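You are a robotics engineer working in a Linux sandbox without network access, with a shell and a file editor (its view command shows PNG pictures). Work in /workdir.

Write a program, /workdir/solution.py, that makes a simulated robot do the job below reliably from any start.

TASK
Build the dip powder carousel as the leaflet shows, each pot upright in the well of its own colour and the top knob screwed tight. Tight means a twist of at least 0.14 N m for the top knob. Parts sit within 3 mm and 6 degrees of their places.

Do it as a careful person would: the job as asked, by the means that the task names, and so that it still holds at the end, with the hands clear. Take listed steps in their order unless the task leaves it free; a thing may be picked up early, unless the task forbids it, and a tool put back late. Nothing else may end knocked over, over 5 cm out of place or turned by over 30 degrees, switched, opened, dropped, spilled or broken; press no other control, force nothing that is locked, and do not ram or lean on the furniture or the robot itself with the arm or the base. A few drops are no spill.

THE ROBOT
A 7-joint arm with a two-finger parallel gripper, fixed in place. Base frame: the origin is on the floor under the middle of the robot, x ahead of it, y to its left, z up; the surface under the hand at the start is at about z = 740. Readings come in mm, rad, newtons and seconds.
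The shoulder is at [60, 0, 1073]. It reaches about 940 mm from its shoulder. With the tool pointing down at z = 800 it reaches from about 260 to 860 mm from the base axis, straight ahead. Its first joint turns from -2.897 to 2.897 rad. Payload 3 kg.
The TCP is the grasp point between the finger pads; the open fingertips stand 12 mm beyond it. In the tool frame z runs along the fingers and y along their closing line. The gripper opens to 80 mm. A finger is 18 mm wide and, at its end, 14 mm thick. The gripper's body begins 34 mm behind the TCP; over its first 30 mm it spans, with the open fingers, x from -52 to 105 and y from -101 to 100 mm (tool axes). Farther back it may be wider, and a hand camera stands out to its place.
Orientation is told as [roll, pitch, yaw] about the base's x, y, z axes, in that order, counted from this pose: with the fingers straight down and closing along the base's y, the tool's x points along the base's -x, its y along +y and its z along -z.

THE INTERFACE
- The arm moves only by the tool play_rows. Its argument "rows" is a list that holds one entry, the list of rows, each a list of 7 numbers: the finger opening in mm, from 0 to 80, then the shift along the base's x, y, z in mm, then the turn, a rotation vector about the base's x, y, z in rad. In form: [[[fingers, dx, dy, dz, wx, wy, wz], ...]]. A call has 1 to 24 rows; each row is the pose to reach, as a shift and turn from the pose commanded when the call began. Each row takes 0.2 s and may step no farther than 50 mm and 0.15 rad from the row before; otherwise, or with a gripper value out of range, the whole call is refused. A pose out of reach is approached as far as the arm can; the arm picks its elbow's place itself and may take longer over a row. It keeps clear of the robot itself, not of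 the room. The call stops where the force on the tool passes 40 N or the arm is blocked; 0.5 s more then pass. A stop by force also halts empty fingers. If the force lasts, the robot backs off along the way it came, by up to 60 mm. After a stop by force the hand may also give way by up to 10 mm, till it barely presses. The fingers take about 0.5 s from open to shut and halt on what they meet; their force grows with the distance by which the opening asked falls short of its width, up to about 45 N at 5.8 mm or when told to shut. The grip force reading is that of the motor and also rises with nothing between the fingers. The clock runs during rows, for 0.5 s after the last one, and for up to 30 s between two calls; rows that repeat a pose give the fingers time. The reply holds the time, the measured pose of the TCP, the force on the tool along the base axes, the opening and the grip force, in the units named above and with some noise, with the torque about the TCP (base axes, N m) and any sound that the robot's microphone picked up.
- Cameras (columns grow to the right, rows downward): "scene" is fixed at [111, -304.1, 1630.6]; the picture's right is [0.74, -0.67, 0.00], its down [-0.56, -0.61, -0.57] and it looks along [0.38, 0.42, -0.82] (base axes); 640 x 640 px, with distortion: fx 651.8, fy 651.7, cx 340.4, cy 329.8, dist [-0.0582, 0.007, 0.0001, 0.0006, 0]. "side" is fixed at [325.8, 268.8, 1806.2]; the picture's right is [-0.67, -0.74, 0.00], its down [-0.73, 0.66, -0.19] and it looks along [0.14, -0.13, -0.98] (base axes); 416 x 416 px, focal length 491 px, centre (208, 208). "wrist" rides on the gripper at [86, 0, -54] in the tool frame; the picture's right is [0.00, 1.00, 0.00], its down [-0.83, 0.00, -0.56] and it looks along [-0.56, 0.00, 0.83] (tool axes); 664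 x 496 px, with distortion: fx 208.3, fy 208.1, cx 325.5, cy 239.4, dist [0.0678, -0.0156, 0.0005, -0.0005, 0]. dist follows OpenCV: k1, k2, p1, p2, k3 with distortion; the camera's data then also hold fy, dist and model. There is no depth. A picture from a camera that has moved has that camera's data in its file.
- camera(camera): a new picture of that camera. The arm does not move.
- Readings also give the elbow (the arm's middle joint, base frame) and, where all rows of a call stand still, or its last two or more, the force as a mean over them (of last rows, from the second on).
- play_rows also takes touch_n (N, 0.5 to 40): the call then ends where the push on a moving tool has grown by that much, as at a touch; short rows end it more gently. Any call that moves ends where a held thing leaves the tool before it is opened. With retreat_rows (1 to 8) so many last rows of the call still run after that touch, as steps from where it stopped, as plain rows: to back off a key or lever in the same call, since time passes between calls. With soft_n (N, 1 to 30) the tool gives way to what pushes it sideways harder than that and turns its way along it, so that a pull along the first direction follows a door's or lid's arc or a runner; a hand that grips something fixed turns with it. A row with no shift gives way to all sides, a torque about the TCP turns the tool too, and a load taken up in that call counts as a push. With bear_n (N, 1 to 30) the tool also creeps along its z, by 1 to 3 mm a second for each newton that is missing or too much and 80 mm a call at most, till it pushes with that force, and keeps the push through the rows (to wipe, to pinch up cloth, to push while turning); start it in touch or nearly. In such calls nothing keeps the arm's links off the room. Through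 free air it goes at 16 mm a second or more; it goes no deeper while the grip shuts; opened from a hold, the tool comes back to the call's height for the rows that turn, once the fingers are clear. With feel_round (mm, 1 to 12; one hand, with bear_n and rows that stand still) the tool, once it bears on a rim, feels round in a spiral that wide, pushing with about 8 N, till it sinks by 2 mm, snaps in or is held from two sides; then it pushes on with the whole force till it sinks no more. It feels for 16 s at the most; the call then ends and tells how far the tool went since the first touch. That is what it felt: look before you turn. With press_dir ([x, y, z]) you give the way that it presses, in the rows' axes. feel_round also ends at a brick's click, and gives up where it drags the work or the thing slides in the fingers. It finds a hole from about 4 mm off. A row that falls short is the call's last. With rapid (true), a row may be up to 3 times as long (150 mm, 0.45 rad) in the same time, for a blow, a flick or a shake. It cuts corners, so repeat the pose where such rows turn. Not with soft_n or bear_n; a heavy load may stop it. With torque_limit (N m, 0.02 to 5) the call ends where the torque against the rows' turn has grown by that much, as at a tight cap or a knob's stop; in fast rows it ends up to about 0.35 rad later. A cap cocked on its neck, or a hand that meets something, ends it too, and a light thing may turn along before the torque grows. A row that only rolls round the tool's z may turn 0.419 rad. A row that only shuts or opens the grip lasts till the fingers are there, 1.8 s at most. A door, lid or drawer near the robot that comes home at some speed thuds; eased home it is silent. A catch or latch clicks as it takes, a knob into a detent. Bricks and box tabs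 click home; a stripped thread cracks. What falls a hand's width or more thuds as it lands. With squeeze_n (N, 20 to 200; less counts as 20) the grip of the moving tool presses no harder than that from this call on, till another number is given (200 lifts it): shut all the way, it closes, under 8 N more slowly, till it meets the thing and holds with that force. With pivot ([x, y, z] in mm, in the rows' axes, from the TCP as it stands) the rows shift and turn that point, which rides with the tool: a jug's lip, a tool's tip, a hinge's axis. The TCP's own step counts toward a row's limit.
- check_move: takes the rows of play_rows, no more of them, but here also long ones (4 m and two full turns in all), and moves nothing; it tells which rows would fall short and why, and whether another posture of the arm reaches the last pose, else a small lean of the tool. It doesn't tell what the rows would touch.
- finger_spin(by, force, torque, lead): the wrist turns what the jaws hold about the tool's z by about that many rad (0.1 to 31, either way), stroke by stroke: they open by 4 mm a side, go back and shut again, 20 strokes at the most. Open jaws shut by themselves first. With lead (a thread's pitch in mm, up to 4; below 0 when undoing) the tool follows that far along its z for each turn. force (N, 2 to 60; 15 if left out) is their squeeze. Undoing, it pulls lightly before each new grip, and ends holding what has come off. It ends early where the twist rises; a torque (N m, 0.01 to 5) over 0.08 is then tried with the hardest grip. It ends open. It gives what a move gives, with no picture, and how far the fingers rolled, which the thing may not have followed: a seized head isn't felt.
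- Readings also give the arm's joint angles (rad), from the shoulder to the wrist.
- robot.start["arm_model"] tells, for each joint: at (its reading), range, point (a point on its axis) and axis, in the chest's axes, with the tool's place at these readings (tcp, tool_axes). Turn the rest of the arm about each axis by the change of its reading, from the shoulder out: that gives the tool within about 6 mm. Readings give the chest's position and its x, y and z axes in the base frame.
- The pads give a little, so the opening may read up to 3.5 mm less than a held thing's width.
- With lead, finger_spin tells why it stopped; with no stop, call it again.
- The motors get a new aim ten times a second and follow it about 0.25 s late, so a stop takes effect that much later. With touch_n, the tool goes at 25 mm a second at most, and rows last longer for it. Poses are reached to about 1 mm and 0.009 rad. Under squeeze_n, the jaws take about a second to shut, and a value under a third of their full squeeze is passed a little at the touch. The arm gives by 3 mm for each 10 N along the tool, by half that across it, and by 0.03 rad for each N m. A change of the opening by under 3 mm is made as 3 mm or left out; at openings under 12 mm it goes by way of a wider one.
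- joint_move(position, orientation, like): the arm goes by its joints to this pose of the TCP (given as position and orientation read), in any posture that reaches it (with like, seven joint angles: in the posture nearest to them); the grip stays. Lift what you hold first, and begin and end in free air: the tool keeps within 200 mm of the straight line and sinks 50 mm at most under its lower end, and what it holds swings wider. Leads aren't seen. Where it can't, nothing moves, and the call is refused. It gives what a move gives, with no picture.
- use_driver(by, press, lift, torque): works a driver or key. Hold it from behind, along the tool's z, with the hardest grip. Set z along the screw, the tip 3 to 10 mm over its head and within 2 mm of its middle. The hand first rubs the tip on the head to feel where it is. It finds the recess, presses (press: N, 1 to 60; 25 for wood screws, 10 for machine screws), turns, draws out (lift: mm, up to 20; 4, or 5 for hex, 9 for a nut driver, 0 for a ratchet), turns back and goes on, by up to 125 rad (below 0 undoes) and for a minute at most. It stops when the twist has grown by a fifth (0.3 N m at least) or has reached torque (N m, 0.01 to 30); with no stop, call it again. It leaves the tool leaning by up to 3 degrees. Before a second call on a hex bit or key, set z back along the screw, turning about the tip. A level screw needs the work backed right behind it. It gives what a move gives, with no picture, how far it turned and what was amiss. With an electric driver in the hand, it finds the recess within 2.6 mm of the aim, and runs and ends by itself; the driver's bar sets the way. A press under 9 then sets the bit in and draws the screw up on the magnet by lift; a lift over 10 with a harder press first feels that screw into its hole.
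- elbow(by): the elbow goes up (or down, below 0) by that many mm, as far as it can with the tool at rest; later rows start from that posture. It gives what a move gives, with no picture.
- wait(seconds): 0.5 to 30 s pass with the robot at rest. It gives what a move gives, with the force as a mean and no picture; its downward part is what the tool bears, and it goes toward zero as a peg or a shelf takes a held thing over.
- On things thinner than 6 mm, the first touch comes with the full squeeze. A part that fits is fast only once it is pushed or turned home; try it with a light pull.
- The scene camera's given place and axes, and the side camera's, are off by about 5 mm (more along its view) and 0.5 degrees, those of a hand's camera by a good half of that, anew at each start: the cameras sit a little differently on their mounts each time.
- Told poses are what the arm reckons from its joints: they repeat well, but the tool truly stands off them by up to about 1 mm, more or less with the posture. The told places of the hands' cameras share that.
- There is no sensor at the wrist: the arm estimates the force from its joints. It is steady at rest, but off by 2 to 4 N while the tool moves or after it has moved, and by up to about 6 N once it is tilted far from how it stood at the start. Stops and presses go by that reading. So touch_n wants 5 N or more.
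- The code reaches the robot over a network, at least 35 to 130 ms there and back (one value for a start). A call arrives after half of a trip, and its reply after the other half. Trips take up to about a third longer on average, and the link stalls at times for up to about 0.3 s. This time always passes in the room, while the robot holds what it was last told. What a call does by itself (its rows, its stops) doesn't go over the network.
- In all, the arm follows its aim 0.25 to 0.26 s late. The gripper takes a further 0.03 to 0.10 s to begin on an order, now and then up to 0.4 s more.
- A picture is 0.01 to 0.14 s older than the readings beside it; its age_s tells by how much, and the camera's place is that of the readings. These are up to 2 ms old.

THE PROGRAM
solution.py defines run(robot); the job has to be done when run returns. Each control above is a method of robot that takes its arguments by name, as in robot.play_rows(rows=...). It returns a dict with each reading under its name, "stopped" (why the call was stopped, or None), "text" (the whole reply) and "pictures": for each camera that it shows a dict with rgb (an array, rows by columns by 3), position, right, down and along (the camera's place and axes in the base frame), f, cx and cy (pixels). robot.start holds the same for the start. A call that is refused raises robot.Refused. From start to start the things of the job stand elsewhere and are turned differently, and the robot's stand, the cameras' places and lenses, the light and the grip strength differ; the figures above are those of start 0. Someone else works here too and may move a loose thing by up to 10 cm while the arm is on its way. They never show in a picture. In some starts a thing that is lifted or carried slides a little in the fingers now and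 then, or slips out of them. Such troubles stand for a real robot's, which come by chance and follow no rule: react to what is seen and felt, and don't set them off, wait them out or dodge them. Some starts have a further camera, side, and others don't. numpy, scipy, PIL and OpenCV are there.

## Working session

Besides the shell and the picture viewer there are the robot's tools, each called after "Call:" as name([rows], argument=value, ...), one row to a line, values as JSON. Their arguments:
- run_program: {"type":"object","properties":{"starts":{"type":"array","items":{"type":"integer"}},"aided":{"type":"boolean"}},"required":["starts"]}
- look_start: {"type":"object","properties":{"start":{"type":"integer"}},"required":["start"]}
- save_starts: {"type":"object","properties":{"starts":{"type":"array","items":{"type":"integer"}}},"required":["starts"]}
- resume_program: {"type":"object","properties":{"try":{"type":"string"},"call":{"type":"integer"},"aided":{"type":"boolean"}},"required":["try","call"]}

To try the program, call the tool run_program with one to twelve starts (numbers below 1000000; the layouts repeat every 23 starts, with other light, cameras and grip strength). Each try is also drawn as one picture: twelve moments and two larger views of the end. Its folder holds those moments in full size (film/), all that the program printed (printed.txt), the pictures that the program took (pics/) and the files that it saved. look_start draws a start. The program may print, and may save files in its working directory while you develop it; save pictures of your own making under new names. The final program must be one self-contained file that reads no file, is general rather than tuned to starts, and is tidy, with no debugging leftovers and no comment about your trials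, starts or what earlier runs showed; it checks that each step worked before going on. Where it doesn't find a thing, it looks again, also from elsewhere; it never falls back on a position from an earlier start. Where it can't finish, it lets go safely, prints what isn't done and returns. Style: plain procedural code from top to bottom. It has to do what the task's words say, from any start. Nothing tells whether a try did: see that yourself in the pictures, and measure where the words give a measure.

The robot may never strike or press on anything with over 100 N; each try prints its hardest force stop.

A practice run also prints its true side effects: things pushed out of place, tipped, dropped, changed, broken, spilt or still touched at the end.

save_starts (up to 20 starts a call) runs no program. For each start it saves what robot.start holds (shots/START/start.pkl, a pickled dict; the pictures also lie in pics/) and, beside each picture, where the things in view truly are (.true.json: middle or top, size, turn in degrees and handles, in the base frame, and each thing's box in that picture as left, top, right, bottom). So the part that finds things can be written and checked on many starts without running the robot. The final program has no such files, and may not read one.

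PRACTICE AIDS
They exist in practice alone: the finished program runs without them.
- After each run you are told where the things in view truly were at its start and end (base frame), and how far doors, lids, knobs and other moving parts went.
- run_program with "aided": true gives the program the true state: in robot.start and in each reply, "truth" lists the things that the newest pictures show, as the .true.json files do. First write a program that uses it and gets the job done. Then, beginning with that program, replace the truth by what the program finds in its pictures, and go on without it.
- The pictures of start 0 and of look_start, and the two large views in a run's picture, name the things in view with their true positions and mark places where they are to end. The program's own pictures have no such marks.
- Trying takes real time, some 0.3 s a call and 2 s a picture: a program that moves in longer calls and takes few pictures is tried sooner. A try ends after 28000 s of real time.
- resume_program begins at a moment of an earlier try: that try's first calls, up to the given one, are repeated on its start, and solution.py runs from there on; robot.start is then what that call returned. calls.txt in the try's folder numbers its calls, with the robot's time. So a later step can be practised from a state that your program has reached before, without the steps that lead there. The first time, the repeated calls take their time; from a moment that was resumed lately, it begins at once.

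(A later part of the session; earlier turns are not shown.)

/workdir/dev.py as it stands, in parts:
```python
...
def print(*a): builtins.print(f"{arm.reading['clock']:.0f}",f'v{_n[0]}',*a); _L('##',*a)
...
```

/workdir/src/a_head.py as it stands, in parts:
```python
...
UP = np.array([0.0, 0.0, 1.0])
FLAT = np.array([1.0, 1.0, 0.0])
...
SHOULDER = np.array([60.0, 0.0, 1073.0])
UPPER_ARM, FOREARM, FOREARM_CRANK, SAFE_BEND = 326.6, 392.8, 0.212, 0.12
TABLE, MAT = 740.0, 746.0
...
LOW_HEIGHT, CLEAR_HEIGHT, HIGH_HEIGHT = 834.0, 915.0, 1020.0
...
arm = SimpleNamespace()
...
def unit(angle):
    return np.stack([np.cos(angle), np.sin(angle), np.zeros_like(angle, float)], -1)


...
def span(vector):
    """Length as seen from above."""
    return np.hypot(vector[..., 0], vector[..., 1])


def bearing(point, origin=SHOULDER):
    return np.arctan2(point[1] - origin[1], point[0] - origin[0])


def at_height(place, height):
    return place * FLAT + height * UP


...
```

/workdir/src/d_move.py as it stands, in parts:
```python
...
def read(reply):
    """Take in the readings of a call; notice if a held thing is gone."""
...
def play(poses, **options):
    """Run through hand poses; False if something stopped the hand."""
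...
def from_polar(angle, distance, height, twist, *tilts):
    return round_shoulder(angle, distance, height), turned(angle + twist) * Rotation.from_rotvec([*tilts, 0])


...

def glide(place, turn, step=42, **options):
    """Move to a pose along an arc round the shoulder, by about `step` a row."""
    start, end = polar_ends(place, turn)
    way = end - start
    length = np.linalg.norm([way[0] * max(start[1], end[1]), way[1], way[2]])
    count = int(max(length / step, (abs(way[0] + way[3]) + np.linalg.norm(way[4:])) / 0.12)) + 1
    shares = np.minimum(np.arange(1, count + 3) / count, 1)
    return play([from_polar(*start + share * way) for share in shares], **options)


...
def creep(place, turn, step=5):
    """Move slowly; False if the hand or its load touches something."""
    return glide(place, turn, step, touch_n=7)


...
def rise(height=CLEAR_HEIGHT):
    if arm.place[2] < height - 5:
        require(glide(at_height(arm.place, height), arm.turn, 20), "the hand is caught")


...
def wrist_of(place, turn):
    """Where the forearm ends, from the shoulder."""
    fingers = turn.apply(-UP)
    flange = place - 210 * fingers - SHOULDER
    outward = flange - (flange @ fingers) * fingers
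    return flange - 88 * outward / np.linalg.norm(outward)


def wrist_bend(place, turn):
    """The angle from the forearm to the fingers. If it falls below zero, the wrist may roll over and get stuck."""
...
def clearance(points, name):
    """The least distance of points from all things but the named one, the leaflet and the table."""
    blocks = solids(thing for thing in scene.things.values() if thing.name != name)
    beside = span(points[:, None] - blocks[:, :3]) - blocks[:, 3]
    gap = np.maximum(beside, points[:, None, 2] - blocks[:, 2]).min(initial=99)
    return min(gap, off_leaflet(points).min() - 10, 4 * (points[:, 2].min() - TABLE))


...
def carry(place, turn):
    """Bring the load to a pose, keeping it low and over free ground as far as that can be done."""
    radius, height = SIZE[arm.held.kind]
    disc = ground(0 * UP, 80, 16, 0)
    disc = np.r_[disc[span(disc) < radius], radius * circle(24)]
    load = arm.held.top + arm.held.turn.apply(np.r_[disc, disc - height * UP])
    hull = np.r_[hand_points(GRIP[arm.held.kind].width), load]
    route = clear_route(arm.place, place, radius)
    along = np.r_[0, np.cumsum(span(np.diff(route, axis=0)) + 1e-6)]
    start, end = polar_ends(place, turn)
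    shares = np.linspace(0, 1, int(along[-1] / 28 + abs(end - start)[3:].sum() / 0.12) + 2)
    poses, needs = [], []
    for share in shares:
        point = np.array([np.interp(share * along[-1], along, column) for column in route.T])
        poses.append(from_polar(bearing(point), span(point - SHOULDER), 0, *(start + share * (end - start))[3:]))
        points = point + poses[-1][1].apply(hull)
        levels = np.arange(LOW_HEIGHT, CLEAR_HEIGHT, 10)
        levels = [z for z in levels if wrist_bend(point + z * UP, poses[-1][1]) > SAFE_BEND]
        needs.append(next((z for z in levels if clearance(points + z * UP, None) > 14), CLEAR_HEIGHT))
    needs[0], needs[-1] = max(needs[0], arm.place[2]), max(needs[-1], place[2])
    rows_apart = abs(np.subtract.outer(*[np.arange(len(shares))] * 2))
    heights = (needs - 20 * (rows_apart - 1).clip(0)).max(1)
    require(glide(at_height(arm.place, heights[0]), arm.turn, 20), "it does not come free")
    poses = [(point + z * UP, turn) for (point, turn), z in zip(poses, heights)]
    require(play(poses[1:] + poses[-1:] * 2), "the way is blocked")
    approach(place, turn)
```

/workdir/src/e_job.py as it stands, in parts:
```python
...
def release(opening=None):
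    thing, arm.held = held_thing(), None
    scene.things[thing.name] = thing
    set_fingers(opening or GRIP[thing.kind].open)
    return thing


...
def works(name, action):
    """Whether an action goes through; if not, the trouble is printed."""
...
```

```bash
cd /workdir && cat src/e_job.py
```

```text
# ---------------------------------------------------------------- keeping track of the things

def top_part():
    """The part by which the carousel is seen from above."""
    return scene.things[next(name for name in ("teal turntable", "white turntable", "foot") if name in scene.done)]


def post_at(height):
    return at_height(scene.things["foot"].top, height)


def move_carousel(part):
    """Take over the place and the spin measured for the carousel's top part."""
    require(part, "the carousel is not to be seen")
    scene.things[part.name].turn = turned(heading_of(part.turn))
    for name in scene.done & set(SEATED):
        scene.things[name].top = at_height(part.top, SEATED[name])


def find_carousel(view):
    part = top_part()
    move_carousel(measure(part, [view]) or find_turntable(part, [view], part.top, 150))


def variation():
    """Each new attempt at a step looks and grips from another side."""
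    return (0, 1, -1)[scene.attempt % 3]


def look_around():
    """Pictures of the whole work area."""
    change = variation()
    inner = np.clip(scene.distance - 70, 420, 530) + 30 * change
    outer = min(scene.distance + 160, 700) + 30 * change
    stops = [(angle, inner, -0.3) for angle in (-0.65, -0.22, 0.22, 0.65)]
    stops += [(angle, outer, -0.05) for angle in (0.7, 0.42, 0.14, -0.14, -0.45)]
    views = []
    rise()
    arm.opening = 80
    for angle, distance, lean in stops:
        angle += scene.middle + 0.15 * change
        travel(round_shoulder(angle, distance, HIGH_HEIGHT), turned(angle, lean))
        views.append(look())
    return views


def look_from_above(place, twist=0.0):
    rise()
    if twist or span(place - arm.place) > 10:
        travel(at_height(place, CLEAR_HEIGHT), turned(bearing(place) + twist + 0.6 * variation()))
    return look()


def note(things):
    scene.things.update({thing.name: thing for thing in things if thing and thing.name not in scene.done})


def take_stock(views):
    """Find the carousel, the leaflet and every loose part in pictures of the whole area."""
    area = views, round_shoulder(scene.middle, 550, TABLE), 600
    scene.things = {name: thing for name, thing in scene.things.items() if name in scene.done}
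    part = top_part()
    move_carousel(find_foot(*area) if part.kind == "foot" else find_turntable(part, *area))
    note([find_turntable(new_thing(name, (TABLE + 33) * UP), *area) for name in WELLS if name not in scene.done])
    loose = [f"{colour} pot" for colour in COLOURS if f"{colour} pot" not in scene.done]
    note(find_pots(views, loose))
    last_seen, scene.leaflet = scene.leaflet, None
    scene.leaflet = find_leaflet(views) or last_seen
    require(scene.leaflet, "the leaflet is not to be seen")
    for name in loose:
        if name not in scene.things:
            due = colour_of(name) in WELLS.get(part.name, [])
            note([due and find_at_well(name, part, views) or find_fallen(name, *area)])
    for _ in COPPER:
        missing = [name for name in COPPER if name not in scene.things]
        note(find_copper(views, missing, copper_places(*area)) if missing else [])


def calibrate(far_views):
    """Look at a loose turntable from several sides to learn how the camera sits on the hand."""
    turntable = scene.things.get("white turntable")
    require(turntable, "the white turntable is not to be seen")
    turntable = new_thing(turntable.name, at_height(turntable.top, TABLE + 32), heading_of(turntable.turn))
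    views = []
    for twist, height in ((-1.3, 960), (-0.4, 850), (0.5, CLEAR_HEIGHT), (1.4, 850), (2.3, 960)):
        place, turn = at_height(turntable.top, height), turned(bearing(turntable.top) + twist)
        if reachable(place, turn) and clearance(place + turn.apply(hand_points(80)), None) > 15:
            travel(at_height(place, max(height, CLEAR_HEIGHT)), turn)
            approach(place, turn)
            views.append(look())
    require(len(views) > 2, "there is no room to look at the white turntable")
    found = [best_fit([turntable], [view], [10, 10, 3, 0.01, 0.01, 0.1]) for view in views + far_views]
    require(all(found[:len(views)]), "the white turntable is not where it was")
    mount, error = solve_mount(turntable, [each.matches[0] for each in found if each])
    require(error < 0.4, "the pictures of the white turntable do not agree")
    scene.mount = mount


def survey():
    """Find everything anew; the first time also calibrate, and note where there is table to put things on."""
    views = look_around()
    if scene.spots:
        take_stock(views)
        return
    balance(views)
    take_stock(views)
    calibrate(views)
    take_stock(views)
    scene.spots = [thing.top for thing in scene.things.values() if thing.kind == "turntable"]
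    scene.front = min(thing.top @ scene.leaflet.away for thing in scene.things.values())


# ---------------------------------------------------------------- taking and putting down

def levelled(thing):
    """The thing stood quite upright, unless it is tilted about as much as the mat's edge would tilt it."""
    if tilt_of(thing.turn) < 0.4 * (MAT - TABLE) / SIZE[thing.kind][0]:
        thing.turn = turned(heading_of(thing.turn))
    return thing


def upright_lean(turn):
    """The lean of the hand that stands a load upright which has this turn in it."""
    x, _, z = turn.apply(UP)
    return wrap(np.arctan2(x, z) + 0.3) - 0.3


def grip_pose(thing, heading, lean, cost=0.0):
    """The hand pose for a grip, tilted along with a thing that stands aslant, and the way to back off from it."""
    axis = thing.turn.apply(UP)
    if fallen(thing):
        place = middle_of(thing) + 4 * axis * FLAT + (3 - 7 * axis[2] + 3 * (thing.kind == "sleeve")) * UP
        turn, axis = turned(heading, lean), UP
    else:
        place = thing.top - GRIP[thing.kind].depth * axis
        turn = thing.turn * turned(heading - heading_of(thing.turn), lean)
    return SimpleNamespace(place=place, turn=turn, back=axis, heading=heading, lean=lean, cost=cost)


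def choose_grip(name, fits, present=None):
    """The best grip, or None. `fits(heading, lean)` tells whether a grip will do for setting the thing in."""
    thing = scene.things[name]
    axis, outward = thing.turn.apply(UP), bearing(thing.top)
    headings = outward + np.radians(np.arange(-100, 191, 10))
    if abs(axis[2]) < 0.5:
        headings = np.arctan2(axis[1], axis[0]) + np.array([0, np.pi])
    poses = []
    for heading in headings:
        for lean in LEANS:
            cost = abs(wrap(heading - outward - 0.8 * variation()))
            if fallen(thing):
                wanted = upright_lean(turned(heading, lean).inv() * thing.turn)
                cost += 20 * abs(wanted - np.clip(wanted, *LEAN_RANGE))
            else:
                cost += 8 * abs(lean) + 30 * (not fits(heading, lean))
            if present:
                cost += 5 * (abs(wrap(heading - present.heading)) + abs(lean - present.lean))
            poses.append(grip_pose(thing, heading, lean, cost))
            poses[-1].cost += strain(poses[-1].place, poses[-1].turn)
    return roomiest(poses, GRIP[thing.kind].open + 4 * fallen(thing), name)


def close_on(name, pose):
    """Go down to a grip, shut the fingers and lift the thing off."""
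    thing = scene.things[name]
    grip = GRIP[thing.kind]
    approach(pose.place, pose.turn)
    set_fingers(grip.shut, squeeze_n=grip.force)
    if not grips(thing.kind) or arm.reading["grip_force"] < 11:
        set_fingers(max(grip.shut - 3, 0))
    require(grips(thing.kind), "the fingers did not get hold of it")
    hold(scene.things.pop(name))
    arm.origin, arm.tried = middle_of(thing), []
    require(glide(arm.place + 12 * pose.back, arm.turn, 4), "it does not come off")


def take(name, fits):
    """Measure a loose thing from above and from close by, and pick it up. Tells whether the grip fits."""
    pose, views = None, []
    for stage in range(3):
        thing = levelled(scene.things[name])
        pose = choose_grip(name, fits, pose)
        require(pose, "there is no room to grip it")
        if stage == 0 or (pose.turn * arm.turn.inv()).magnitude() > 0.4:
            rise()
            arm.opening = GRIP[thing.kind].open + 4 * fallen(thing)
            travel(at_height(pose.place, CLEAR_HEIGHT), pose.turn)
        if stage > 0:
            approach(pose.place + 30 * pose.back, pose.turn)
        if stage < 2:
            views.append(look())
            found = measure(thing, views[-1:]) and measure(thing, views)
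            require(found, "it is not where it was")
            scene.things[name] = found
    fitting = not fallen(thing) and fits(pose.heading, pose.lean)
    close_on(name, pose)
    return fitting


def any_grip(heading, lean):
    return True


def is_slight(heading, lean):
    """Whether a grip leans little enough for work on the carousel."""
    return abs(lean) < 0.38


def fetch(name, fits=any_grip):
    """Take a part in a grip that fits. What is in the way, fallen or gripped otherwise is to be set aside first."""
    require(name in scene.things, "it is not to be seen")
    if choose_grip(name, fits) is None:
        others = [other for other in scene.things.values() if other.name not in {name, *scene.done, *WELLS}]
        for other in sorted(others, key=lambda other: span(other.top - scene.things[name].top))[:3]:
            if span(other.top - scene.things[name].top) < 130 and choose_grip(other.name, any_grip):
                take(other.name, any_grip)
                raise RuntimeError(f"the {other.name} has to make room")
    require(take(name, fits), "it has to be stood up and gripped anew")


def put_pose(top, heading, load, cost=0.0):
    """The hand pose that holds the load upright with its top at a place."""
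    turn = turned(heading, upright_lean(load.turn))
    return SimpleNamespace(place=top - turn.apply(load.top), turn=turn, cost=cost)


def nominal_load(kind, lean):
    turn = turned(0, lean).inv()
    return SimpleNamespace(top=turn.apply(GRIP[kind].depth * UP), turn=turn)


def release(opening=None):
    thing, arm.held = held_thing(), None
    scene.things[thing.name] = thing
    set_fingers(opening or GRIP[thing.kind].open)
    return thing


def set_aside():
    """Put the load down, as upright as the hand can turn it, where a turntable lay or where it came from."""
    load = arm.held
    radius = SIZE[load.kind][0]
    wanted = upright_lean(load.turn)
    leans = {np.clip(wanted, *np.multiply(LEAN_RANGE, share)) for share in (1, 0.92, 0.85, 0.78)}
    offsets = [0 * UP, *(45 * circle(8) if radius < 40 else [])]
    poses = []
    for spot in [spot + offset for spot in scene.spots for offset in offsets] + [arm.origin]:
        room = free_radius(spot) - radius
        cost = span(spot - SHOULDER) / 100 - min(room, 80) / 10
        cost += 15 * (spot is arm.origin) + 30 * sum(span(spot - tried) < 50 for tried in arm.tried)
        for lean in leans if room > 0 else []:
            for twist in np.arange(-1.5, 3.2, 0.4):
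                turn = turned(bearing(spot) + twist, lean)
                x, y, top, _, height = solids([in_hand(load, 0 * UP, turn)])[0]
                place = at_height(spot, TABLE) - [x, y, top - height]
                effort = abs(twist + 0.3) + strain(place, turn) + 20 * abs(lean - wanted)
                poses.append(SimpleNamespace(place=place, turn=turn, spot=spot, cost=cost + effort))
    pose = roomiest(poses, GRIP[load.kind].open, None)
    require(pose, "there is no room to put it down")
    arm.tried.append(pose.spot)
    carry(pose.place + 25 * UP, pose.turn)
    require(not creep(pose.place - 9 * UP, pose.turn, 2), "the table is not to be felt")
    require(arm.place[2] < pose.place[2] + 18, "the spot to put it down is taken")
    release(GRIP[load.kind].open + 6)


def free_hand():
    """Put down what the hand holds and get it clear of everything."""
    if arm.held:
        straighten()
        set_aside()
    if arm.opening < arm.reading["gripper_width"] - 1:
        set_fingers(min(arm.reading["gripper_width"] + 8, 80))
    rise()


def hover(goal, gap):
    """Bring the load `gap` above the pose that `goal()` gives, once the carousel has been seen to be there."""
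    for _ in range(4):
        pose = goal()
        require(pose, "there is no room to set it in")
        carry(pose.place + gap * UP, pose.turn)
        find_carousel(look())
        pose = goal()
        if pose and span(pose.place - arm.place) < 5:
            approach(pose.place + gap * UP, pose.turn)
            return pose
    raise RuntimeError("the carousel does not stay put")


def feel_for_hole(reach):
    play([(arm.place, arm.turn)] * 2, bear_n=6, feel_round=reach, press_dir=[0, 0, -1])


# ---------------------------------------------------------------- the steps of the leaflet

def gap_over_post(name):
    """How far above its seat a part has to be to clear the post's tip."""
    return SEATED["foot"] + 15 + SIZE[name.split()[-1]][1] - SEATED[name]


def slide_onto_post(pose):
    """Lower a turntable or the sleeve over the post till it is about seated or the palm is just over the post's tip."""
    stop = max(pose.place[2] + 1, SEATED["foot"] + 3 - PALM)
    for attempt in range(6):
        if attempt % 3 == 2:
            feel_for_hole(5)
        elif creep(at_height(arm.place, stop + 8), pose.turn, 3):
            creep(at_height(arm.place, stop), pose.turn, 1.5)
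        if arm.place[2] < stop + 9:
            return
    raise RuntimeError("it does not go over the post")


def add_to_carousel(name, yaw=0.0):
    scene.things[name] = new_thing(name, post_at(SEATED[name]), yaw)
    scene.done.add(name)


def loading_yaw(index):
    """The turntable's yaw that brings the well with this index to the front, on the side of the pots."""
    return bearing(scene.things["foot"].top) + np.radians(150 + 60 * index)


def measure_load():
    """See how the held turntable sits in the fingers, in which it may have slid."""
    load = held_thing()
    guesses = [shifted(load, np.r_[-drop * UP, yaw * UP]) for drop in (0, 7) for yaw in (0, -0.1, 0.1)]
    found = best_fit(guesses, [look()], [4, 4, 6, 0.1, 0.1, 0.08])
    require(found, "it has shifted in the fingers")
    if np.linalg.norm(found.top - load.top) > 2.5 or (found.turn * load.turn.inv()).magnitude() > 0.04:
        hold(found)


def fit_turntable(name):
    """Set a turntable on the post with its first well to the front."""
    def goal(load):
        heading = loading_yaw(0) - heading_of(turned(0, upright_lean(load.turn)) * load.turn)
        return put_pose(post_at(SEATED[name]), heading, load)

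    def fits(heading, lean):
        heading += loading_yaw(0) - heading_of(scene.things[name].turn)
        return is_slight(heading, lean) and abs(wrap(heading - bearing(post_at(0)) - 0.6)) < 2.2

    fetch(name, fits)
    pose = goal(arm.held)
    carry(pose.place + gap_over_post(name) * UP, pose.turn)
    measure_load()
    pose = goal(arm.held)
    approach(pose.place + gap_over_post(name) * UP, pose.turn)
    slide_onto_post(pose)
    measure_load()
    require(tilt_of(held_thing().turn) < 0.1, "it hangs askew")
    release()


def check_turntable(name):
    view = look_from_above(post_at(0))
    found = find_turntable(new_thing(name, post_at(SEATED[name])), [view], post_at(0), 150)
    require(found and abs(found.top[2] - SEATED[name]) < 3 and tilt_of(found.turn) < 0.07, "it is not on its seat")
    add_to_carousel(name)
    move_carousel(found)


def spin_turntable(turntable, angle):
    """Turn the turntable by the pot that is still held in its well, and end with that pot in the well's middle."""
    slack = np.sign(angle) * 2.2 / WELL_CIRCLE
    eased = (1 - np.cos(np.linspace(0, np.pi, int(16 * abs(angle)) + 4))) / 2
    axis, place, turn = turntable.top * FLAT, arm.place + UP, arm.turn
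    angles = np.r_[eased * (angle + slack), angle + slack, angle, angle]
    poses = [(axis + turned(part).apply(place - axis), turned(part) * turn) for part in angles]
    turntable.turn = turned(angle) * turntable.turn
    require(play(poses, touch_n=12), "the turntable does not turn")


def fit_pot(name):
    """Set a pot in its well, and by it turn the next well to the front."""
    colour, turntable = colour_of(name), top_part()

    def goal(load, least):
        top = lid_in_well(name, turntable)
        inward = bearing(turntable.top, top)
        poses = [put_pose(top, inward + aside, load, 10 * abs(aside)) for aside in (0, -0.15, 0.15)]
        return roomiest(poses, RELEASE_OPENING, name, least)

    usable = [lean for lean in LEANS if is_slight(0, lean) and goal(nominal_load("pot", lean), 1)]
    require(usable, "its well cannot be reached")
    fetch(name, lambda heading, lean: lean in usable)
    pose = hover(lambda: goal(arm.held, -1), 42)
    approach(pose.place + 20 * UP, pose.turn)
    require(not creep(pose.place - 11 * UP, pose.turn, 2), "the well's floor is not to be felt")
    if arm.place[2] > pose.place[2] + 4:
        feel_for_hole(4)
    require(arm.place[2] < pose.place[2] + 4, "it does not go down into its well")
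    angle = wrap(loading_yaw(min(WELLS[turntable.name].index(colour) + 1, 5)) - heading_of(turntable.turn))
    if abs(angle) > 0.025:
        spin_turntable(turntable, angle)
    release(RELEASE_OPENING)
    require(glide(arm.place + 30 * UP, arm.turn, 10), "the hand is caught")


def check_pot(name):
    def looks_seated(twist):
        view = look_from_above(well(turntable, colour), twist)
        find_carousel(view)
        return sits_in_well(name, turntable, [view])

    colour, turntable = colour_of(name), top_part()
    require(looks_seated(0) or looks_seated(1.5), "it does not sit in its well")
    scene.things.pop(name, None)
    turntable.filled = turntable.filled + [colour]
    scene.done.add(name)


def fit_sleeve(name):
    fetch(name, is_slight)
    slide_onto_post(hover(lambda: put_pose(post_at(SEATED[name]), bearing(post_at(0)), arm.held), gap_over_post(name)))
    release()


def check_sleeve(name):
    view = look_from_above(post_at(0))
    find_carousel(view)
    rim = post_at(SEATED[name]) + 8.3 * circle(24)
    rim = rim[in_sight(view, rim, solids([scene.things["foot"]]))]
    require(len(rim) and is_copper(*hues_at(view, rim)).mean() > 0.4, "it is not on the post")
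    add_to_carousel(name)


def set_knob_on_post(name):
    """The knob may lean on the mat's edge, so it is stood on the bare table and centred by a second, crosswise grip."""
    fetch(name)
    set_aside()
    knob = scene.things[name] = new_thing(name, at_height(scene.things[name].top, TABLE + SIZE["knob"][1]))
    across = [grip_pose(knob, heading_of(arm.turn) + side * np.pi / 2, 0) for side in (1, -1)]
    pose = roomiest(across, arm.opening, name)
    require(pose, "there is no room to grip it")
    approach(arm.place + 35 * UP, arm.turn)
    require(glide(pose.place + 35 * UP, pose.turn), "something is in the way")
    settle(pose.place + 35 * UP, pose.turn)
    found = measure(knob, [look()])
    require(found, "it is not where it was")
    if fallen(found):
        scene.things[name] = found
        fetch(name)
    else:
        close_on(name, pose)
    pose = hover(lambda: put_pose(post_at(SEATED["foot"] + SIZE["knob"][1]), bearing(post_at(0)), arm.held), 15)
    require(not creep(pose.place - 9 * UP, pose.turn, 1.2), "the post is not to be felt")
    if arm.place[2] > pose.place[2] - 1.5:
        feel_for_hole(4)
    require(arm.place[2] < pose.place[2] - 1, "it does not go onto the thread")
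    arm.held = None


def fit_knob(name):
    """Screw the knob down till it is tight; one that went tight too high up is first undone."""
    if scene.post_top < SEATED["foot"] + 6:
        set_knob_on_post(name)
    else:
        find_carousel(look_from_above(post_at(0)))
        arm.opening = GRIP["knob"].open
        approach(post_at(max(scene.post_top - 6, SEATED[name])), arm.turn)
    if scene.tight:
        scene.tight = False
        read(arm.robot.finger_spin(by=-12.6, force=30, lead=-THREAD_PITCH))
    turn = turned(bearing(post_at(0)))
    arm.opening = 44
    for _ in range(8):
        read(arm.robot.finger_spin(by=12.6, force=15, torque=KNOB_TORQUE, lead=THREAD_PITCH))
        scene.tight = "torque" in (arm.reading["stopped"] or "")
        if scene.tight:
            return
        require(glide(at_height(arm.place, SEATED[name] - 1), turn), "the hand is caught")
    raise RuntimeError("it does not get tight")


def check_knob(name):
    """Feel with the shut fingers how high the knob stands."""
    find_carousel(look_from_above(post_at(0)))
    set_fingers(0)
    approach(post_at(SEATED[name] + 16 + FINGERTIP), arm.turn)
    touched = not creep(post_at(SEATED["foot"] - 4 + FINGERTIP), arm.turn, 1.5)
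    scene.post_top = arm.place[2] - FINGERTIP
    rise()
    require(touched and scene.tight and abs(scene.post_top - SEATED[name]) < 3, "it is not tight on its seat")
    add_to_carousel(name)


def steps():
    """The leaflet's steps, each as the part's name, the way to fit it and the way to check it."""
    order = []
    for turntable, closing in zip(WELLS, (("sleeve", fit_sleeve, check_sleeve), ("knob", fit_knob, check_knob))):
        order.append((turntable, fit_turntable, check_turntable))
        order += [(f"{colour} pot", fit_pot, check_pot) for colour in WELLS[turntable]]
        order.append(closing)
    return order


def works(name, action):
    """Whether an action goes through; if not, the trouble is printed."""
    try:
        action()
        return True
    except (RuntimeError, arm.robot.Refused) as trouble:
        print(f"{name}: {trouble}")
        return False


def begin(robot):
    arm.robot, arm.held, arm.opening = robot, None, 80
    read(robot.start)
    camera = robot.start["pictures"]["scene"]
    aim = camera["position"] + np.array(camera["along"]) * (TABLE - camera["position"][2]) / camera["along"][2]
    scene.middle, scene.distance = bearing(aim), span(aim - SHOULDER)
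    scene.white, scene.mount = np.ones(3, np.float32), np.zeros(6)
    scene.things, scene.done = {"foot": new_thing("foot", SEATED["foot"] * UP)}, {"foot"}
    scene.leaflet, scene.spots, scene.attempt = None, [], 0
    scene.post_top, scene.tight = SEATED["foot"], False


def let_go():
    """Open the fingers at the first touch straight below, when no proper place can be had."""
    if arm.held:
        creep(at_height(arm.place, TABLE + 15), arm.turn, 3)
        release()
    rise()


def run(robot):
    begin(robot)
    known = False
    for name, fit_part, check_part in steps():
        for attempt in range(10):
            scene.attempt = attempt
            known = (known or works(name, survey)) and works(name, partial(fit_part, name))
            if not any(works(name, action) for action in (free_hand, free_hand, free_hand, let_go)):
                break
            if scene.spots and works(name, partial(check_part, name)):
                break
            known = False
        if name not in scene.done:
            print("Not done:", ", ".join(name for name, *_ in steps() if name not in scene.done))
            return
    works("hand", partial(rise, HIGH_HEIGHT))
    print("The carousel is built.")
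```

```bash
cd /workdir && ls runs | tail -12 && cat runs/031_start14/printed.txt | head -40; ls runs/031_start14; wc -l runs/031_start14/calls.txt; tail -40 runs/031_start14/calls.txt | cut -c1-260
```

```text
028_start74
028_start99
029_start27
029_start9
030_start120
030_start74
030_start99
031_start12
031_start13
031_start14
031_start15
032_start14
knob: the arm fell short
knob: the arm fell short
knob: the arm fell short
knob: the arm fell short
knob: the arm fell short
Not done: knob
calls.txt
film
film.png
pics
printed.txt
solution.py
530 runs/031_start14/calls.txt
491 843.5 s play_rows
492 844.8 s play_rows
493 846.4 s play_rows
494 848.3 s play_rows
495 849.9 s play_rows
496 852.5 s play_rows
497 853.7 s play_rows
498 853.8 s camera
499 855.1 s play_rows
500 857.1 s play_rows
501 858.3 s play_rows
502 859.5 s play_rows
503 862.8 s play_rows
504 864.8 s play_rows
505 866.3 s play_rows
506 868.1 s play_rows
507 869.5 s play_rows
508 869.6 s camera
509 875.3 s play_rows
510 877.7 s play_rows
511 879.5 s play_rows
512 879.6 s camera
513 885.4 s play_rows
514 886.8 s play_rows
515 888.0 s play_rows
516 889.3 s play_rows
517 889.4 s camera
518 891.1 s play_rows
519 893.5 s play_rows
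520 894.9 s play_rows
521 896.8 s play_rows
522 898.8 s play_rows
523 902.1 s play_rows
524 903.6 s play_rows
525 904.5 s play_rows
526 905.9 s play_rows
527 906.8 s play_rows
528 908.2 s play_rows
529 909.3 s play_rows
530 912.9 s play_rows
```

```bash
cd /workdir && cat inj4.py; cat dev.py; cat mk.sh; tail -60 runs/032_start14/log.txt | cut -c1-220
```

```text
_play=play
def play(poses,**o):
    try: return _play(poses,**o)
    finally:
        _L('play',len(poses),arm.place,np.round(arm.reading['orientation'],2).tolist(),'q',np.round(arm.reading['joint angles'],2).tolist(),'W',max(round(np.linalg.norm(wrist_of(*p))) for p in poses),[l for l in arm.reading['text'].split('\n') if 'reach' in l])
def run(robot):
    begin(robot); survey(); print(scene.things['knob'].top,scene.leaflet)
    works('t',partial(fit_turntable,'white turntable')); check_turntable('white turntable')
    for n in list(scene.things):
        if n=='sleeve': works(n,partial(fetch,n)); works(n,free_hand)
    works('k',partial(fetch,'knob')); works('k',free_hand); works('k',free_hand)


import pickle, sys, builtins
_n=[0]; _T={}; _log=open('log.txt','w')
def _tn(n): return n.replace(' powder','').replace('carousel ','').replace('spacer ','').replace('top ','')
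def _L(*a): builtins.print(f"{arm.reading['clock']:.0f}",*a,file=_log,flush=True)
def print(*a): builtins.print(f"{arm.reading['clock']:.0f}",f'v{_n[0]}',*a); _L('##',*a)
np.set_printoptions(precision=1,suppress=True,linewidth=200)
def look():
    r=arm.robot.camera(camera="wrist"); _n[0]+=1
    pickle.dump({**arm.reading,**r,'state':(dict(vars(scene),things={k:_strip(t) for k,t in scene.things.items()}),arm.held and _strip(arm.held))},open(f'v{_n[0]}.pkl','wb'))
    _T.clear(); _T.update({_tn(t['name']):t for t in r.get('truth',[])})
    s=''
    if arm.held and arm.held.name in _T:
        t=_T[arm.held.name]; h=held_thing(); c=h.top-h.turn.apply(UP)*SIZE[h.kind][1]/2
        s=f"held err {turned(-heading_of(arm.turn)).apply(t['centre']-c)} tilt {t['tilt']}"
    _L('look',_n[0],arm.place,s)
    return make_view(r["pictures"]["wrist"])
def _strip(t):
    t=copy(t); t.matches=None; return t
_read=read
def read(r):
    if r.get('stopped') or 'sound' in r['text'] or 'thud' in r['text']:
        arm.reading=r; _L('stop',r['position'],r['contact_force'],r['gripper_width'],r['grip_force'],str(r['stopped'])[:60],[l for l in r['text'].split('\n') if 'sound' in l or 'went' in l or 'thud' in l])
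    q=np.array(r['joint angles'])
    if abs(q[0])>2.6 or abs(q[4])>1.2 or q[5]<-0.1 or q[6]>1.95 or q[6]<-3.5: _L('JOINTS',r['position'],q.round(2).tolist())
    h=arm.held
    try: _read(r)
    finally:
        T={_tn(t['name']):t for t in r.get('truth',[])}
        if h and h.name in T:
            t=T[h.name]; c=arm.place+arm.turn.apply(h.top)-(arm.turn*h.turn).apply(UP)*SIZE[h.kind][1]/2
            e=np.r_[turned(-heading_of(arm.turn)).apply(t['centre']-c),t['tilt']/2]
            if _E[0]!=h.name or np.abs(e-_E[1]).max()>2: _L('HELD',h.name,arm.place,'err',e[:3],'tilt',t['tilt'],'w',r['gripper_width']); _E[:]=h.name,e
_E=[None,0]
_st=straighten
def straighten():
    q=arm.reading['joint angles']; _st()
    if abs(q[2])>1.1: _L('STRAIGHT',q,arm.reading['joint angles'],arm.place)
def _wrap(f,after=None):
    def g(*a,**k):
        _L('>',f.__name__,*[x for x in a if isinstance(x,(str,float,int))]); o=f(*a,**k)
        if after: after(o,*a)
        return o
    return g
def _cmp(th):
    t=_T.get(th.name)
    if t: _L('  ',th.name,'err',th.top-th.turn.apply(UP)*SIZE[th.kind][1]/2-t['centre'],'tilt',round(np.degrees(tilt_of(th.turn))),t['tilt'],'yaw',round(np.degrees(wrap(heading_of(th.turn)-np.radians(t['yaw']+180))),1) if th.kind=='turntable' else '','sup',round(getattr(th,'support',0),2))
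_co=close_on
def close_on(name,pose):
    _cmp(scene.things[name]); _L('   grip twist',round(np.degrees(wrap(pose.heading-bearing(arm.place)))),'lean',pose.lean); _co(name,pose); _L('   width',arm.reading['gripper_width'],arm.reading['grip_force'])
move_carousel=(lambda f:lambda p:(p and _cmp(p),f(p))[1])(move_carousel)
for _f in 'survey calibrate fit_turntable fit_pot fit_sleeve fit_knob set_aside feel_for_hole spin_turntable release carry let_go'.split(): globals()[_f]=_wrap(globals()[_f])
check_knob=(lambda f:lambda n:(f(n),_L('post_top',scene.post_top)))(check_knob)
cat src/[a-e]_*.py dev.py > solution.py
136 look 18 [473.4 428.2 831.6] held err [-0.6 -0.7 -0.6] tilt 0
136 > release
138 play 3 [473.9 427.7 831.8] [-0.0, -0.01, 1.49] q [0.9, 0.5, -0.09, 2.05, 0.08, 0.58, -0.74] W 507 []
140 play 7 [474.  427.5 916. ] [-0.0, -0.01, 1.49] q [0.93, 0.34, -0.13, 2.05, 0.07, 0.75, -0.74] W 508 []
140 look 19 [474.  427.5 916. ] 
140    white turntable err [ 0.4 -0.5  0.1] tilt 0 0 yaw 0.3 sup 0.94
143 play 8 [440.4 587.6 915.4] [0.0, -0.16, 0.99] q [1.15, 0.56, -0.17, 1.74, 0.14, 0.69, -0.08] W 581 []
144 play 5 [491.9 666.3 915.1] [0.0, -0.16, 1.0] q [1.09, 0.89, -0.14, 1.17, 0.14, 0.94, -0.06] W 675 []
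144 look 20 [491.9 666.3 915.1] 
151 play 27 [491.  665.9 794.8] [0.0, -0.16, 0.99] q [1.07, 1.08, -0.11, 1.14, 0.14, 0.77, -0.06] W 678 []
151 look 21 [491.  665.9 794.8] 
153 play 3 [491.  666.1 795.9] [0.0, -0.16, 0.99] q [1.07, 1.08, -0.11, 1.14, 0.13, 0.77, -0.06] W 678 []
153    sleeve err [ 0.1 -0.1  0.7] tilt 0 0 yaw  sup 0.95
153    grip twist 0 lean 0.16
155 play 9 [491.1 666.3 765.7] [0.0, -0.16, 1.0] q [1.06, 1.14, -0.1, 1.1, 0.13, 0.75, -0.06] W 683 []
156 play 3 [491.2 666.3 765.7] [0.0, -0.16, 1.0] q [1.06, 1.14, -0.1, 1.1, 0.13, 0.75, -0.06] W 683 []
158 HELD sleeve [490.9 665.7 777.4] err [ 0.7  0.1 -0.4] tilt 0 w 21.1
158 play 6 [490.9 665.7 777.4] [0.0, -0.16, 1.0] q [1.06, 1.12, -0.1, 1.12, 0.13, 0.76, -0.06] W 683 []
158    width 21.1 34.6
158 > set_aside
158 > carry
160 play 5 [491.5 665.8 833.9] [0.0, -0.16, 1.0] q [1.09, 1.0, -0.13, 1.17, 0.15, 0.82, -0.08] W 678 []
165 play 24 [568.8 168.6 834.8] [-0.0, -0.16, 0.02] q [0.83, 0.39, -0.45, 2.36, 0.35, 0.29, 0.07] W 666 []
168 play 11 [569.6 167.4 789.5] [0.0, -0.16, 0.02] q [0.71, 0.5, -0.31, 2.33, 0.45, 0.2, -0.01] W 427 []
169 play 3 [569.7 168.4 790.4] [0.0, -0.15, 0.02] q [0.72, 0.5, -0.32, 2.32, 0.44, 0.22, -0.0] W 427 []
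171 play 3 [568.4 168.3 790. ] [-0.0, -0.16, 0.02] q [0.73, 0.5, -0.33, 2.33, 0.44, 0.2, 0.01] W 427 []
174 stop [569.9, 168.1, 765.5] [0.0, -0.4, 0.8] 21.0 34.7 stopped in row 14: the force on the tool changed by as much  []
174 play 19 [569.9 168.1 765.5] [-0.0, -0.16, 0.02] q [0.68, 0.57, -0.27, 2.3, 0.47, 0.16, -0.02] W 435 []
174 > release 50
176 play 3 [570.  168.  765.5] [-0.0, -0.15, 0.02] q [0.68, 0.57, -0.27, 2.3, 0.46, 0.17, -0.02] W 433 []
178 play 10 [569.4 167.9 915.1] [-0.0, -0.15, 0.02] q [0.93, 0.19, -0.6, 2.37, 0.11, 0.48, 0.24] W 430 []
187 play 38 [391.1 616.3 915.6] [-0.0, 0.8, -2.94] q [1.37, 0.55, -0.26, 1.85, -1.13, 0.56, -1.23] W 582 []
189 play 6 [464.5 750.1 915. ] [-0.01, 0.8, -2.94] q [1.22, 1.02, -0.11, 1.05, -0.85, 0.76, -1.62] W 684 []
189 look 22 [464.5 750.1 915. ] 
196 play 28 [463.2 751.8 787.2] [0.0, 0.8, -2.94] q [1.22, 1.32, -0.13, 0.82, -0.86, 0.73, -1.54] W 702 []
197 play 3 [462.8 751.  787.8] [-0.01, 0.8, -2.94] q [1.22, 1.31, -0.14, 0.85, -0.87, 0.7, -1.53] W 702 []
198 play 3 [463.5 751.3 786.5] [0.0, 0.8, -2.94] q [1.22, 1.32, -0.13, 0.82, -0.86, 0.73, -1.54] W 702 []
198 look 23 [463.5 751.3 786.5] 
200 play 3 [462.7 751.2 787.7] [0.0, 0.8, -2.94] q [1.22, 1.32, -0.13, 0.83, -0.87, 0.72, -1.54] W 701 []
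202 play 3 [462.  751.2 787.4] [-0.01, 0.8, -2.94] q [1.22, 1.31, -0.14, 0.85, -0.87, 0.7, -1.52] W 701 []
203 play 3 [461.9 751.2 787.3] [0.0, 0.8, -2.93] q [1.22, 1.31, -0.13, 0.84, -0.87, 0.71, -1.54] W 701 []
203    grip twist 130 lean -0.8
205 play 9 [462.4 750.4 757.1] [0.0, 0.8, -2.94] q [1.22, 1.41, -0.14, 0.73, -0.86, 0.73, -1.53] W 708 []
206 play 3 [462.2 751.1 757.2] [0.0, 0.8, -2.94] q [1.22, 1.42, -0.14, 0.72, -0.86, 0.73, -1.54] W 708 []
208 play 3 [462.3 750.6 756.7] [-0.0, 0.8, -2.94] q [1.21, 1.41, -0.13, 0.74, -0.86, 0.71, -1.54] W 708 []
209 play 3 [462.2 750.8 756.9] [-0.0, 0.8, -2.93] q [1.21, 1.41, -0.13, 0.74, -0.86, 0.71, -1.54] W 708 []
211 play 6 [462.6 750.7 769.1] [-0.0, 0.8, -2.94] q [1.21, 1.36, -0.13, 0.79, -0.87, 0.7, -1.53] W 707 []
211    width 28.6 35.0
211 > set_aside
211 > carry
213 play 6 [462.8 751.5 834. ] [-0.0, 0.8, -2.93] q [1.22, 1.19, -0.12, 0.95, -0.87, 0.72, -1.56] W 701 []
221 play 35 [536.9 245.3 833.5] [-0.0, 0.79, 1.37] q [0.98, 0.7, -0.38, 1.79, -0.29, 1.31, -0.6] W 689 []
224 play 13 [537.  245.5 781.6] [0.0, 0.8, 1.38] q [0.95, 0.8, -0.35, 1.76, -0.28, 1.25, -0.58] W 576 []
225 play 3 [537.2 244.5 782.4] [0.01, 0.8, 1.38] q [0.95, 0.8, -0.35, 1.76, -0.28, 1.25, -0.58] W 576 []
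227 play 3 [537.  245.4 781.4] [-0.0, 0.79, 1.36] q [0.95, 0.8, -0.35, 1.75, -0.28, 1.25, -0.57] W 576 []
230 stop [537.3, 245.0, 757.2] [0.6, 1.2, 0.8] 28.6 35.4 stopped in row 15: the force on the tool changed by as much  []
230 play 19 [537.3 245.  757.2] [-0.0, 0.79, 1.37] q [0.94, 0.85, -0.33, 1.74, -0.28, 1.21, -0.56] W 583 []
230 > release 56
232 play 3 [537.4 245.  757.2] [-0.0, 0.79, 1.37] q [0.94, 0.85, -0.33, 1.74, -0.28, 1.21, -0.56] W 580 []
234 play 10 [537.5 244.8 915. ] [-0.0, 0.79, 1.37] q [0.97, 0.54, -0.36, 1.79, -0.35, 1.45, -0.62] W 576 []
```

```bash
cd /workdir && cat > solution.py <<'E'
def run(robot):
    print(robot.start["text"])
    r = robot.wait(seconds=0.5)
    print(r["text"])
E
```

```text
(no output)
```

Call:
resume_program(try="031_start14", call=524)

```text
start 14: the program ran to its end; ended at 905 s after 1 calls; force stops 0; side effects: spin knob is still touched; picture: runs/033_start14/film.png
truly, at the start (base frame, mm): carousel foot middle [473.0, 428.0, 802.0], turned -138.0 degrees; red powder pot middle [310.0, 558.0, 763.0], turned -45.0 degrees; orange powder pot middle [268.0, 425.0, 763.0], turned -45.0 degrees; yellow powder pot middle [282.0, 760.0, 757.0], turned -51.0 degrees; green powder pot middle [177.0, 515.0, 763.0], turned -45.0 degrees; blue powder pot middle [400.0, 556.0, 763.0], turned -45.0 degrees; purple powder pot middle [267.0, 514.0, 763.0], turned -45.0 degrees; white turntable middle [568.0, 213.0, 756.0], turned -47.0 degrees; white powder pot middle [312.0, 469.0, 763.0], turned -45.0 degrees; pink powder pot middle [354.0, 602.0, 763.0], turned -45.0 degrees; beige powder pot middle [223.0, 470.0, 763.0], turned -45.0 degrees; brown powder pot middle [356.0, 513.0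, 763.0], turned -45.0 degrees; grey powder pot middle [156.0, 608.0, 757.0], turned -160.0 degrees; black powder pot middle [240.0, 619.0, 763.0], turned 139.0 degrees; teal turntable middle [700.0, 339.0, 756.0], turned -45.0 degrees; spacer sleeve middle [491.0, 666.0, 754.0], turned 170.0 degrees
truly, at the end (base frame, mm): carousel foot middle [473.0, 428.0, 802.0], turned -138.0 degrees; red powder pot middle [418.0, 411.0, 782.0], turned -35.0 degrees; orange powder pot middle [460.0, 372.0, 782.0], turned -161.0 degrees; yellow powder pot middle [515.0, 387.0, 782.0], turned 1.0 degrees; green powder pot middle [529.0, 443.0, 782.0], turned 55.0 degrees; blue powder pot middle [488.0, 483.0, 782.0], turned 110.0 degrees; purple powder pot middle [433.0, 467.0, 782.0], turned -179.0 degrees; white turntable middle [474.0, 427.0, 776.0], turned -44.0 degrees; white powder pot middle [419.0, 411.0, 842.0], turned -65.0 degrees; pink powder pot middle [462.0, 372.0, 842.0], turned -39.0 degrees; beige powder pot middle [515.0, 389.0, 842.0], turned 11.0 degrees; brown powder pot middle [529.0, 445.0, 842.0], turned 145.0 degrees; grey powder pot middle [486.0, 483.0, 842.0], turned 6.0 degrees; black powder pot middle [432.0, 467.0, 842.0], turned 21.0 degrees; teal turntable middle [473.0, 428.0, 836.0], turned -42.0 degrees; spacer sleeve middle [473.0, 427.0, 806.0], turned -166.0 degrees
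clock: 903.6
position: [549.1, 622.3, 874.9]
orientation: [-0.002, 0.801, 2.483]
contact_force: [-0.2, 0.3, -1.2]
mean force: [1.05, -0.08, -2.22]
wrist_torque: [-0.06, -0.18, -0.05]
gripper_width: 28.4
grip_force: 35.0
joint angles: [1.03, 1.384, 0.232, 0.438, -1.014, 1.555, -1.248]
elbow: [210.8, 289.1, 1052.9]
joints allow a turn about the tool's z of: [3.316, -2.269]
chest position: [-0.1, -0.3, 1072.8]
chest axes: [[1.0, 0.0, 0.0], [0.0, 1.0, 0.0001], [0.0, -0.0001, 1.0]]
clock: 904.7
position: [549.2, 622.7, 875.4]
orientation: [-0.002, 0.799, 2.484]
contact_force: [0.1, 0.4, -1.6]
mean force: [0.14, 0.33, -1.58]
wrist_torque: [-0.05, -0.26, -0.08]
gripper_width: 28.4
grip_force: 35.2
joint angles: [1.03, 1.384, 0.234, 0.438, -1.012, 1.553, -1.248]
elbow: [210.8, 289.1, 1052.9]
chest position: [-0.1, -0.2, 1072.8]
chest axes: [[1.0, 0.0, 0.0], [0.0, 1.0, 0.0], [0.0, 0.0, 1.0]]
```

```bash
cd /workdir && cp -r src src_v5 && python - <<'E'
import re
p='src/d_move.py'; s=open(p).read()
s=s.replace('''def glide(place, turn, step=42, **options):''','''def within_reach(poses):
    """The poses of a path from here, drawn in toward the shoulder where the arm would be too short on the way."""
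    lengths = np.array([np.linalg.norm(wrist_of(*pose)) for pose in [(arm.place, arm.turn), *poses]])
    excess = (lengths[1:] - max(700, lengths[0], lengths[-1])).clip(0)
    return [(place - over * unit(bearing(place)), turn) for (place, turn), over in zip(poses, excess)]


def glide(place, turn, step=42, **options):''')
s=s.replace('''    return play([from_polar(*start + share * way) for share in shares], **options)''','''    return play(within_reach([from_polar(*start + share * way) for share in shares]), **options)''')
old=s[s.index("    poses, needs = [], []\n"):s.index("    needs[0], needs[-1] =")]
new='''    route = np.array([np.interp(shares * along[-1], along, column) for column in route.T]).T
    poses = [from_polar(bearing(point), span(point - SHOULDER), LOW_HEIGHT, *(start + share * (end - start))[3:])
             for point, share in zip(route, shares)]
    poses, needs = [(point * FLAT, each) for point, each in within_reach(poses)], []
    for point, each in poses:
        points = point + each.apply(hull)
        levels = [z for z in np.arange(LOW_HEIGHT, CLEAR_HEIGHT, 10) if wrist_bend(point + z * UP, each) > SAFE_BEND]
        needs.append(next((z for z in levels if clearance(points + z * UP, None) > 14), CLEAR_HEIGHT))
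'''
s=s.replace(old,new)
s=s.replace("poses = [(point + z * UP, turn) for (point, turn), z in zip(poses, heights)]","poses = [(point + z * UP, each) for (point, each), z in zip(poses, heights)]")
open(p,'w').write(s)
p='src/e_job.py'; s=open(p).read()
s=s.replace('''    if arm.held:
        creep(at_height(arm.place, TABLE + 15), arm.turn, 3)
        release()
    rise()
''','''    if arm.held:
        works("hand", partial(creep, at_height(arm.place, TABLE + 15), arm.turn, 3))
    if arm.held:
        release()
    rise()
''')
open(p,'w').write(s)
E
sed -n '/^def carry/,$p' src/d_move.py; awk 'length>120' src/*.py; sh mk.sh; python -c "import solution"
```

```text
def carry(place, turn):
    """Bring the load to a pose, keeping it low and over free ground as far as that can be done."""
    radius, height = SIZE[arm.held.kind]
    disc = ground(0 * UP, 80, 16, 0)
    disc = np.r_[disc[span(disc) < radius], radius * circle(24)]
    load = arm.held.top + arm.held.turn.apply(np.r_[disc, disc - height * UP])
    hull = np.r_[hand_points(GRIP[arm.held.kind].width), load]
    route = clear_route(arm.place, place, radius)
    along = np.r_[0, np.cumsum(span(np.diff(route, axis=0)) + 1e-6)]
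    start, end = polar_ends(place, turn)
    shares = np.linspace(0, 1, int(along[-1] / 28 + abs(end - start)[3:].sum() / 0.12) + 2)
    route = np.array([np.interp(shares * along[-1], along, column) for column in route.T]).T
    poses = [from_polar(bearing(point), span(point - SHOULDER), LOW_HEIGHT, *(start + share * (end - start))[3:])
             for point, share in zip(route, shares)]
    poses, needs = [(point * FLAT, each) for point, each in within_reach(poses)], []
    for point, each in poses:
        points = point + each.apply(hull)
        levels = [z for z in np.arange(LOW_HEIGHT, CLEAR_HEIGHT, 10) if wrist_bend(point + z * UP, each) > SAFE_BEND]
        needs.append(next((z for z in levels if clearance(points + z * UP, None) > 14), CLEAR_HEIGHT))
    needs[0], needs[-1] = max(needs[0], arm.place[2]), max(needs[-1], place[2])
    rows_apart = abs(np.subtract.outer(*[np.arange(len(shares))] * 2))
    heights = (needs - 20 * (rows_apart - 1).clip(0)).max(1)
    require(glide(at_height(arm.place, heights[0]), arm.turn, 20), "it does not come free")
    poses = [(point + z * UP, each) for (point, each), z in zip(poses, heights)]
    require(play(poses[1:] + poses[-1:] * 2), "the way is blocked")
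    approach(place, turn)
```

Call:
run_program(starts=[14])

```text
start 14: the program ran to its end; ended at 1444 s after 710 calls; force stops 0; side effects: none; picture: runs/034_start14/film.png
truly, at the start (base frame, mm): carousel foot middle [473.0, 428.0, 802.0], turned -138.0 degrees; red powder pot middle [310.0, 558.0, 763.0], turned -45.0 degrees; orange powder pot middle [268.0, 425.0, 763.0], turned -45.0 degrees; yellow powder pot middle [282.0, 760.0, 757.0], turned -51.0 degrees; green powder pot middle [177.0, 515.0, 763.0], turned -45.0 degrees; blue powder pot middle [400.0, 556.0, 763.0], turned -45.0 degrees; purple powder pot middle [267.0, 514.0, 763.0], turned -45.0 degrees; white turntable middle [568.0, 213.0, 756.0], turned -47.0 degrees; white powder pot middle [312.0, 469.0, 763.0], turned -45.0 degrees; pink powder pot middle [354.0, 602.0, 763.0], turned -45.0 degrees; beige powder pot middle [223.0, 470.0, 763.0], turned -45.0 degrees; brown powder pot middle [356.0, 513.0, 763.0], turned -45.0 degrees; grey powder pot middle [156.0, 608.0, 757.0], turned -160.0 degrees; black powder pot middle [240.0, 619.0, 763.0], turned 139.0 degrees; teal turntable middle [700.0, 339.0, 756.0], turned -45.0 degrees; spacer sleeve middle [491.0, 666.0, 754.0], turned 170.0 degrees
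truly, at the end (base frame, mm): carousel foot middle [473.0, 427.0, 802.0], turned -138.0 degrees; red powder pot middle [420.0, 411.0, 782.0], turned -34.0 degrees; orange powder pot middle [461.0, 372.0, 782.0], turned -160.0 degrees; yellow powder pot middle [515.0, 388.0, 782.0], turned 3.0 degrees; green powder pot middle [529.0, 444.0, 782.0], turned 55.0 degrees; blue powder pot middle [487.0, 483.0, 782.0], turned 110.0 degrees; purple powder pot middle [433.0, 467.0, 782.0], turned 110.0 degrees; white turntable middle [474.0, 428.0, 776.0], turned -43.0 degrees; white powder pot middle [418.0, 411.0, 842.0], turned -63.0 degrees; pink powder pot middle [460.0, 371.0, 842.0], turned -39.0 degrees; beige powder pot middle [514.0, 388.0, 842.0], turned 12.0 degrees; brown powder pot middle [528.0, 443.0, 842.0], turned 143.0 degrees; grey powder pot middle [487.0, 482.0, 842.0], turned -52.0 degrees; black powder pot middle [432.0, 467.0, 842.0], turned -49.0 degrees; teal turntable middle [473.0, 427.0, 836.0], turned -43.0 degrees; spacer sleeve middle [473.0, 427.0, 806.0], turned -174.0 degrees
202 v22 purple pot: it does not go down into its well
223 v24 purple pot: it does not sit in its well
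738 v69 black pot: it does not go down into its well
760 v71 black pot: it does not sit in its well
879 v86 grey pot: it slipped out of the fingers
887 v88 grey pot: it does not sit in its well
1444 v122 The carousel is built.
```

```bash
cd /workdir && awk '$1>=140 && $1<=300' runs/034_start14/log.txt | cut -c1-200; echo ......; awk '$1>=690 && $1<=765' runs/034_start14/log.txt | cut -c1-200
```

```text
140 look 18 [473.1 426.7 833.5] 
140 > release
143 look 19 [473.5 426.1 915.4] 
143 > fit_pot purple pot
146 look 20 [266.4 514.  914.7] 
152 look 21 [267.2 515.1 801.9] 
156    grip twist 20 lean 0.16
165    width 37.9 13.4
165 > carry
174 look 22 [418.4 414.2 834.2] 
185 stop [418.7, 413.2, 800.2] [-1.2, -1.3, 3.5] 37.9 13.2 stopped in row 9: the force on the tool changed by as much a []
185 > feel_for_hole 4
202 ## purple pot: it does not go down into its well
202 > set_aside
202 > carry
213 stop [568.7, 168.5, 779.7] [-0.5, -0.5, 1.9] 37.8 12.7 stopped in row 9: the force on the tool changed by as much a []
213 > release 56
219 look 23 [418.2 413.5 915.2] 
223 look 24 [417.9 418.1 915.1] 
223 ## purple pot: it does not sit in its well
223 > survey
228 look 25 [ 536.   295.1 1019.5] 
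230 look 26 [ 370.2  466.  1020.4] 
233 look 27 [ 142.3  553.7 1020.1] 
235 look 28 [ -96.6  537.8 1020. ] 
237 look 29 [-178.3  689.8 1020.3] 
239 look 30 [  21.6  729.  1019.5] 
241 look 31 [ 223.9  711.4 1019.7] 
244 look 32 [ 413.7  638.5 1020. ] 
246 look 33 [ 592.9  499.4 1020.3] 
246 > fit_pot purple pot
268 look 34 [568.9 169.3 915.6] 
277 look 35 [570.  170.6 796.2] 
281    grip twist 50 lean 0.16
289    width 38.4 16.9
289 > carry
300 look 36 [417.5 418.2 834.2] 
......
691    grip twist 0 lean 0
700    width 37.7 12.3
700 > carry
710 look 69 [418.3 413.1 894.8] 
720 stop [418.9, 412.7, 864.9] [-0.9, 0.5, 0.6] 37.7 12.3 stopped in row 6: the force on the tool changed by as much a []
720 > feel_for_hole 4
738 ## black pot: it does not go down into its well
738 > set_aside
738 > carry
750 stop [537.2, 181.3, 780.7] [-1.1, 0.4, -0.8] 37.9 12.8 stopped in row 9: the force on the tool changed by as much a []
750 > release 56
757 look 70 [418.7 412.2 915.2] 
760 look 71 [418.2 413.1 914.9] 
760 ## black pot: it does not sit in its well
760 > survey
765 look 72 [ 536.4  294.1 1020. ] 
```

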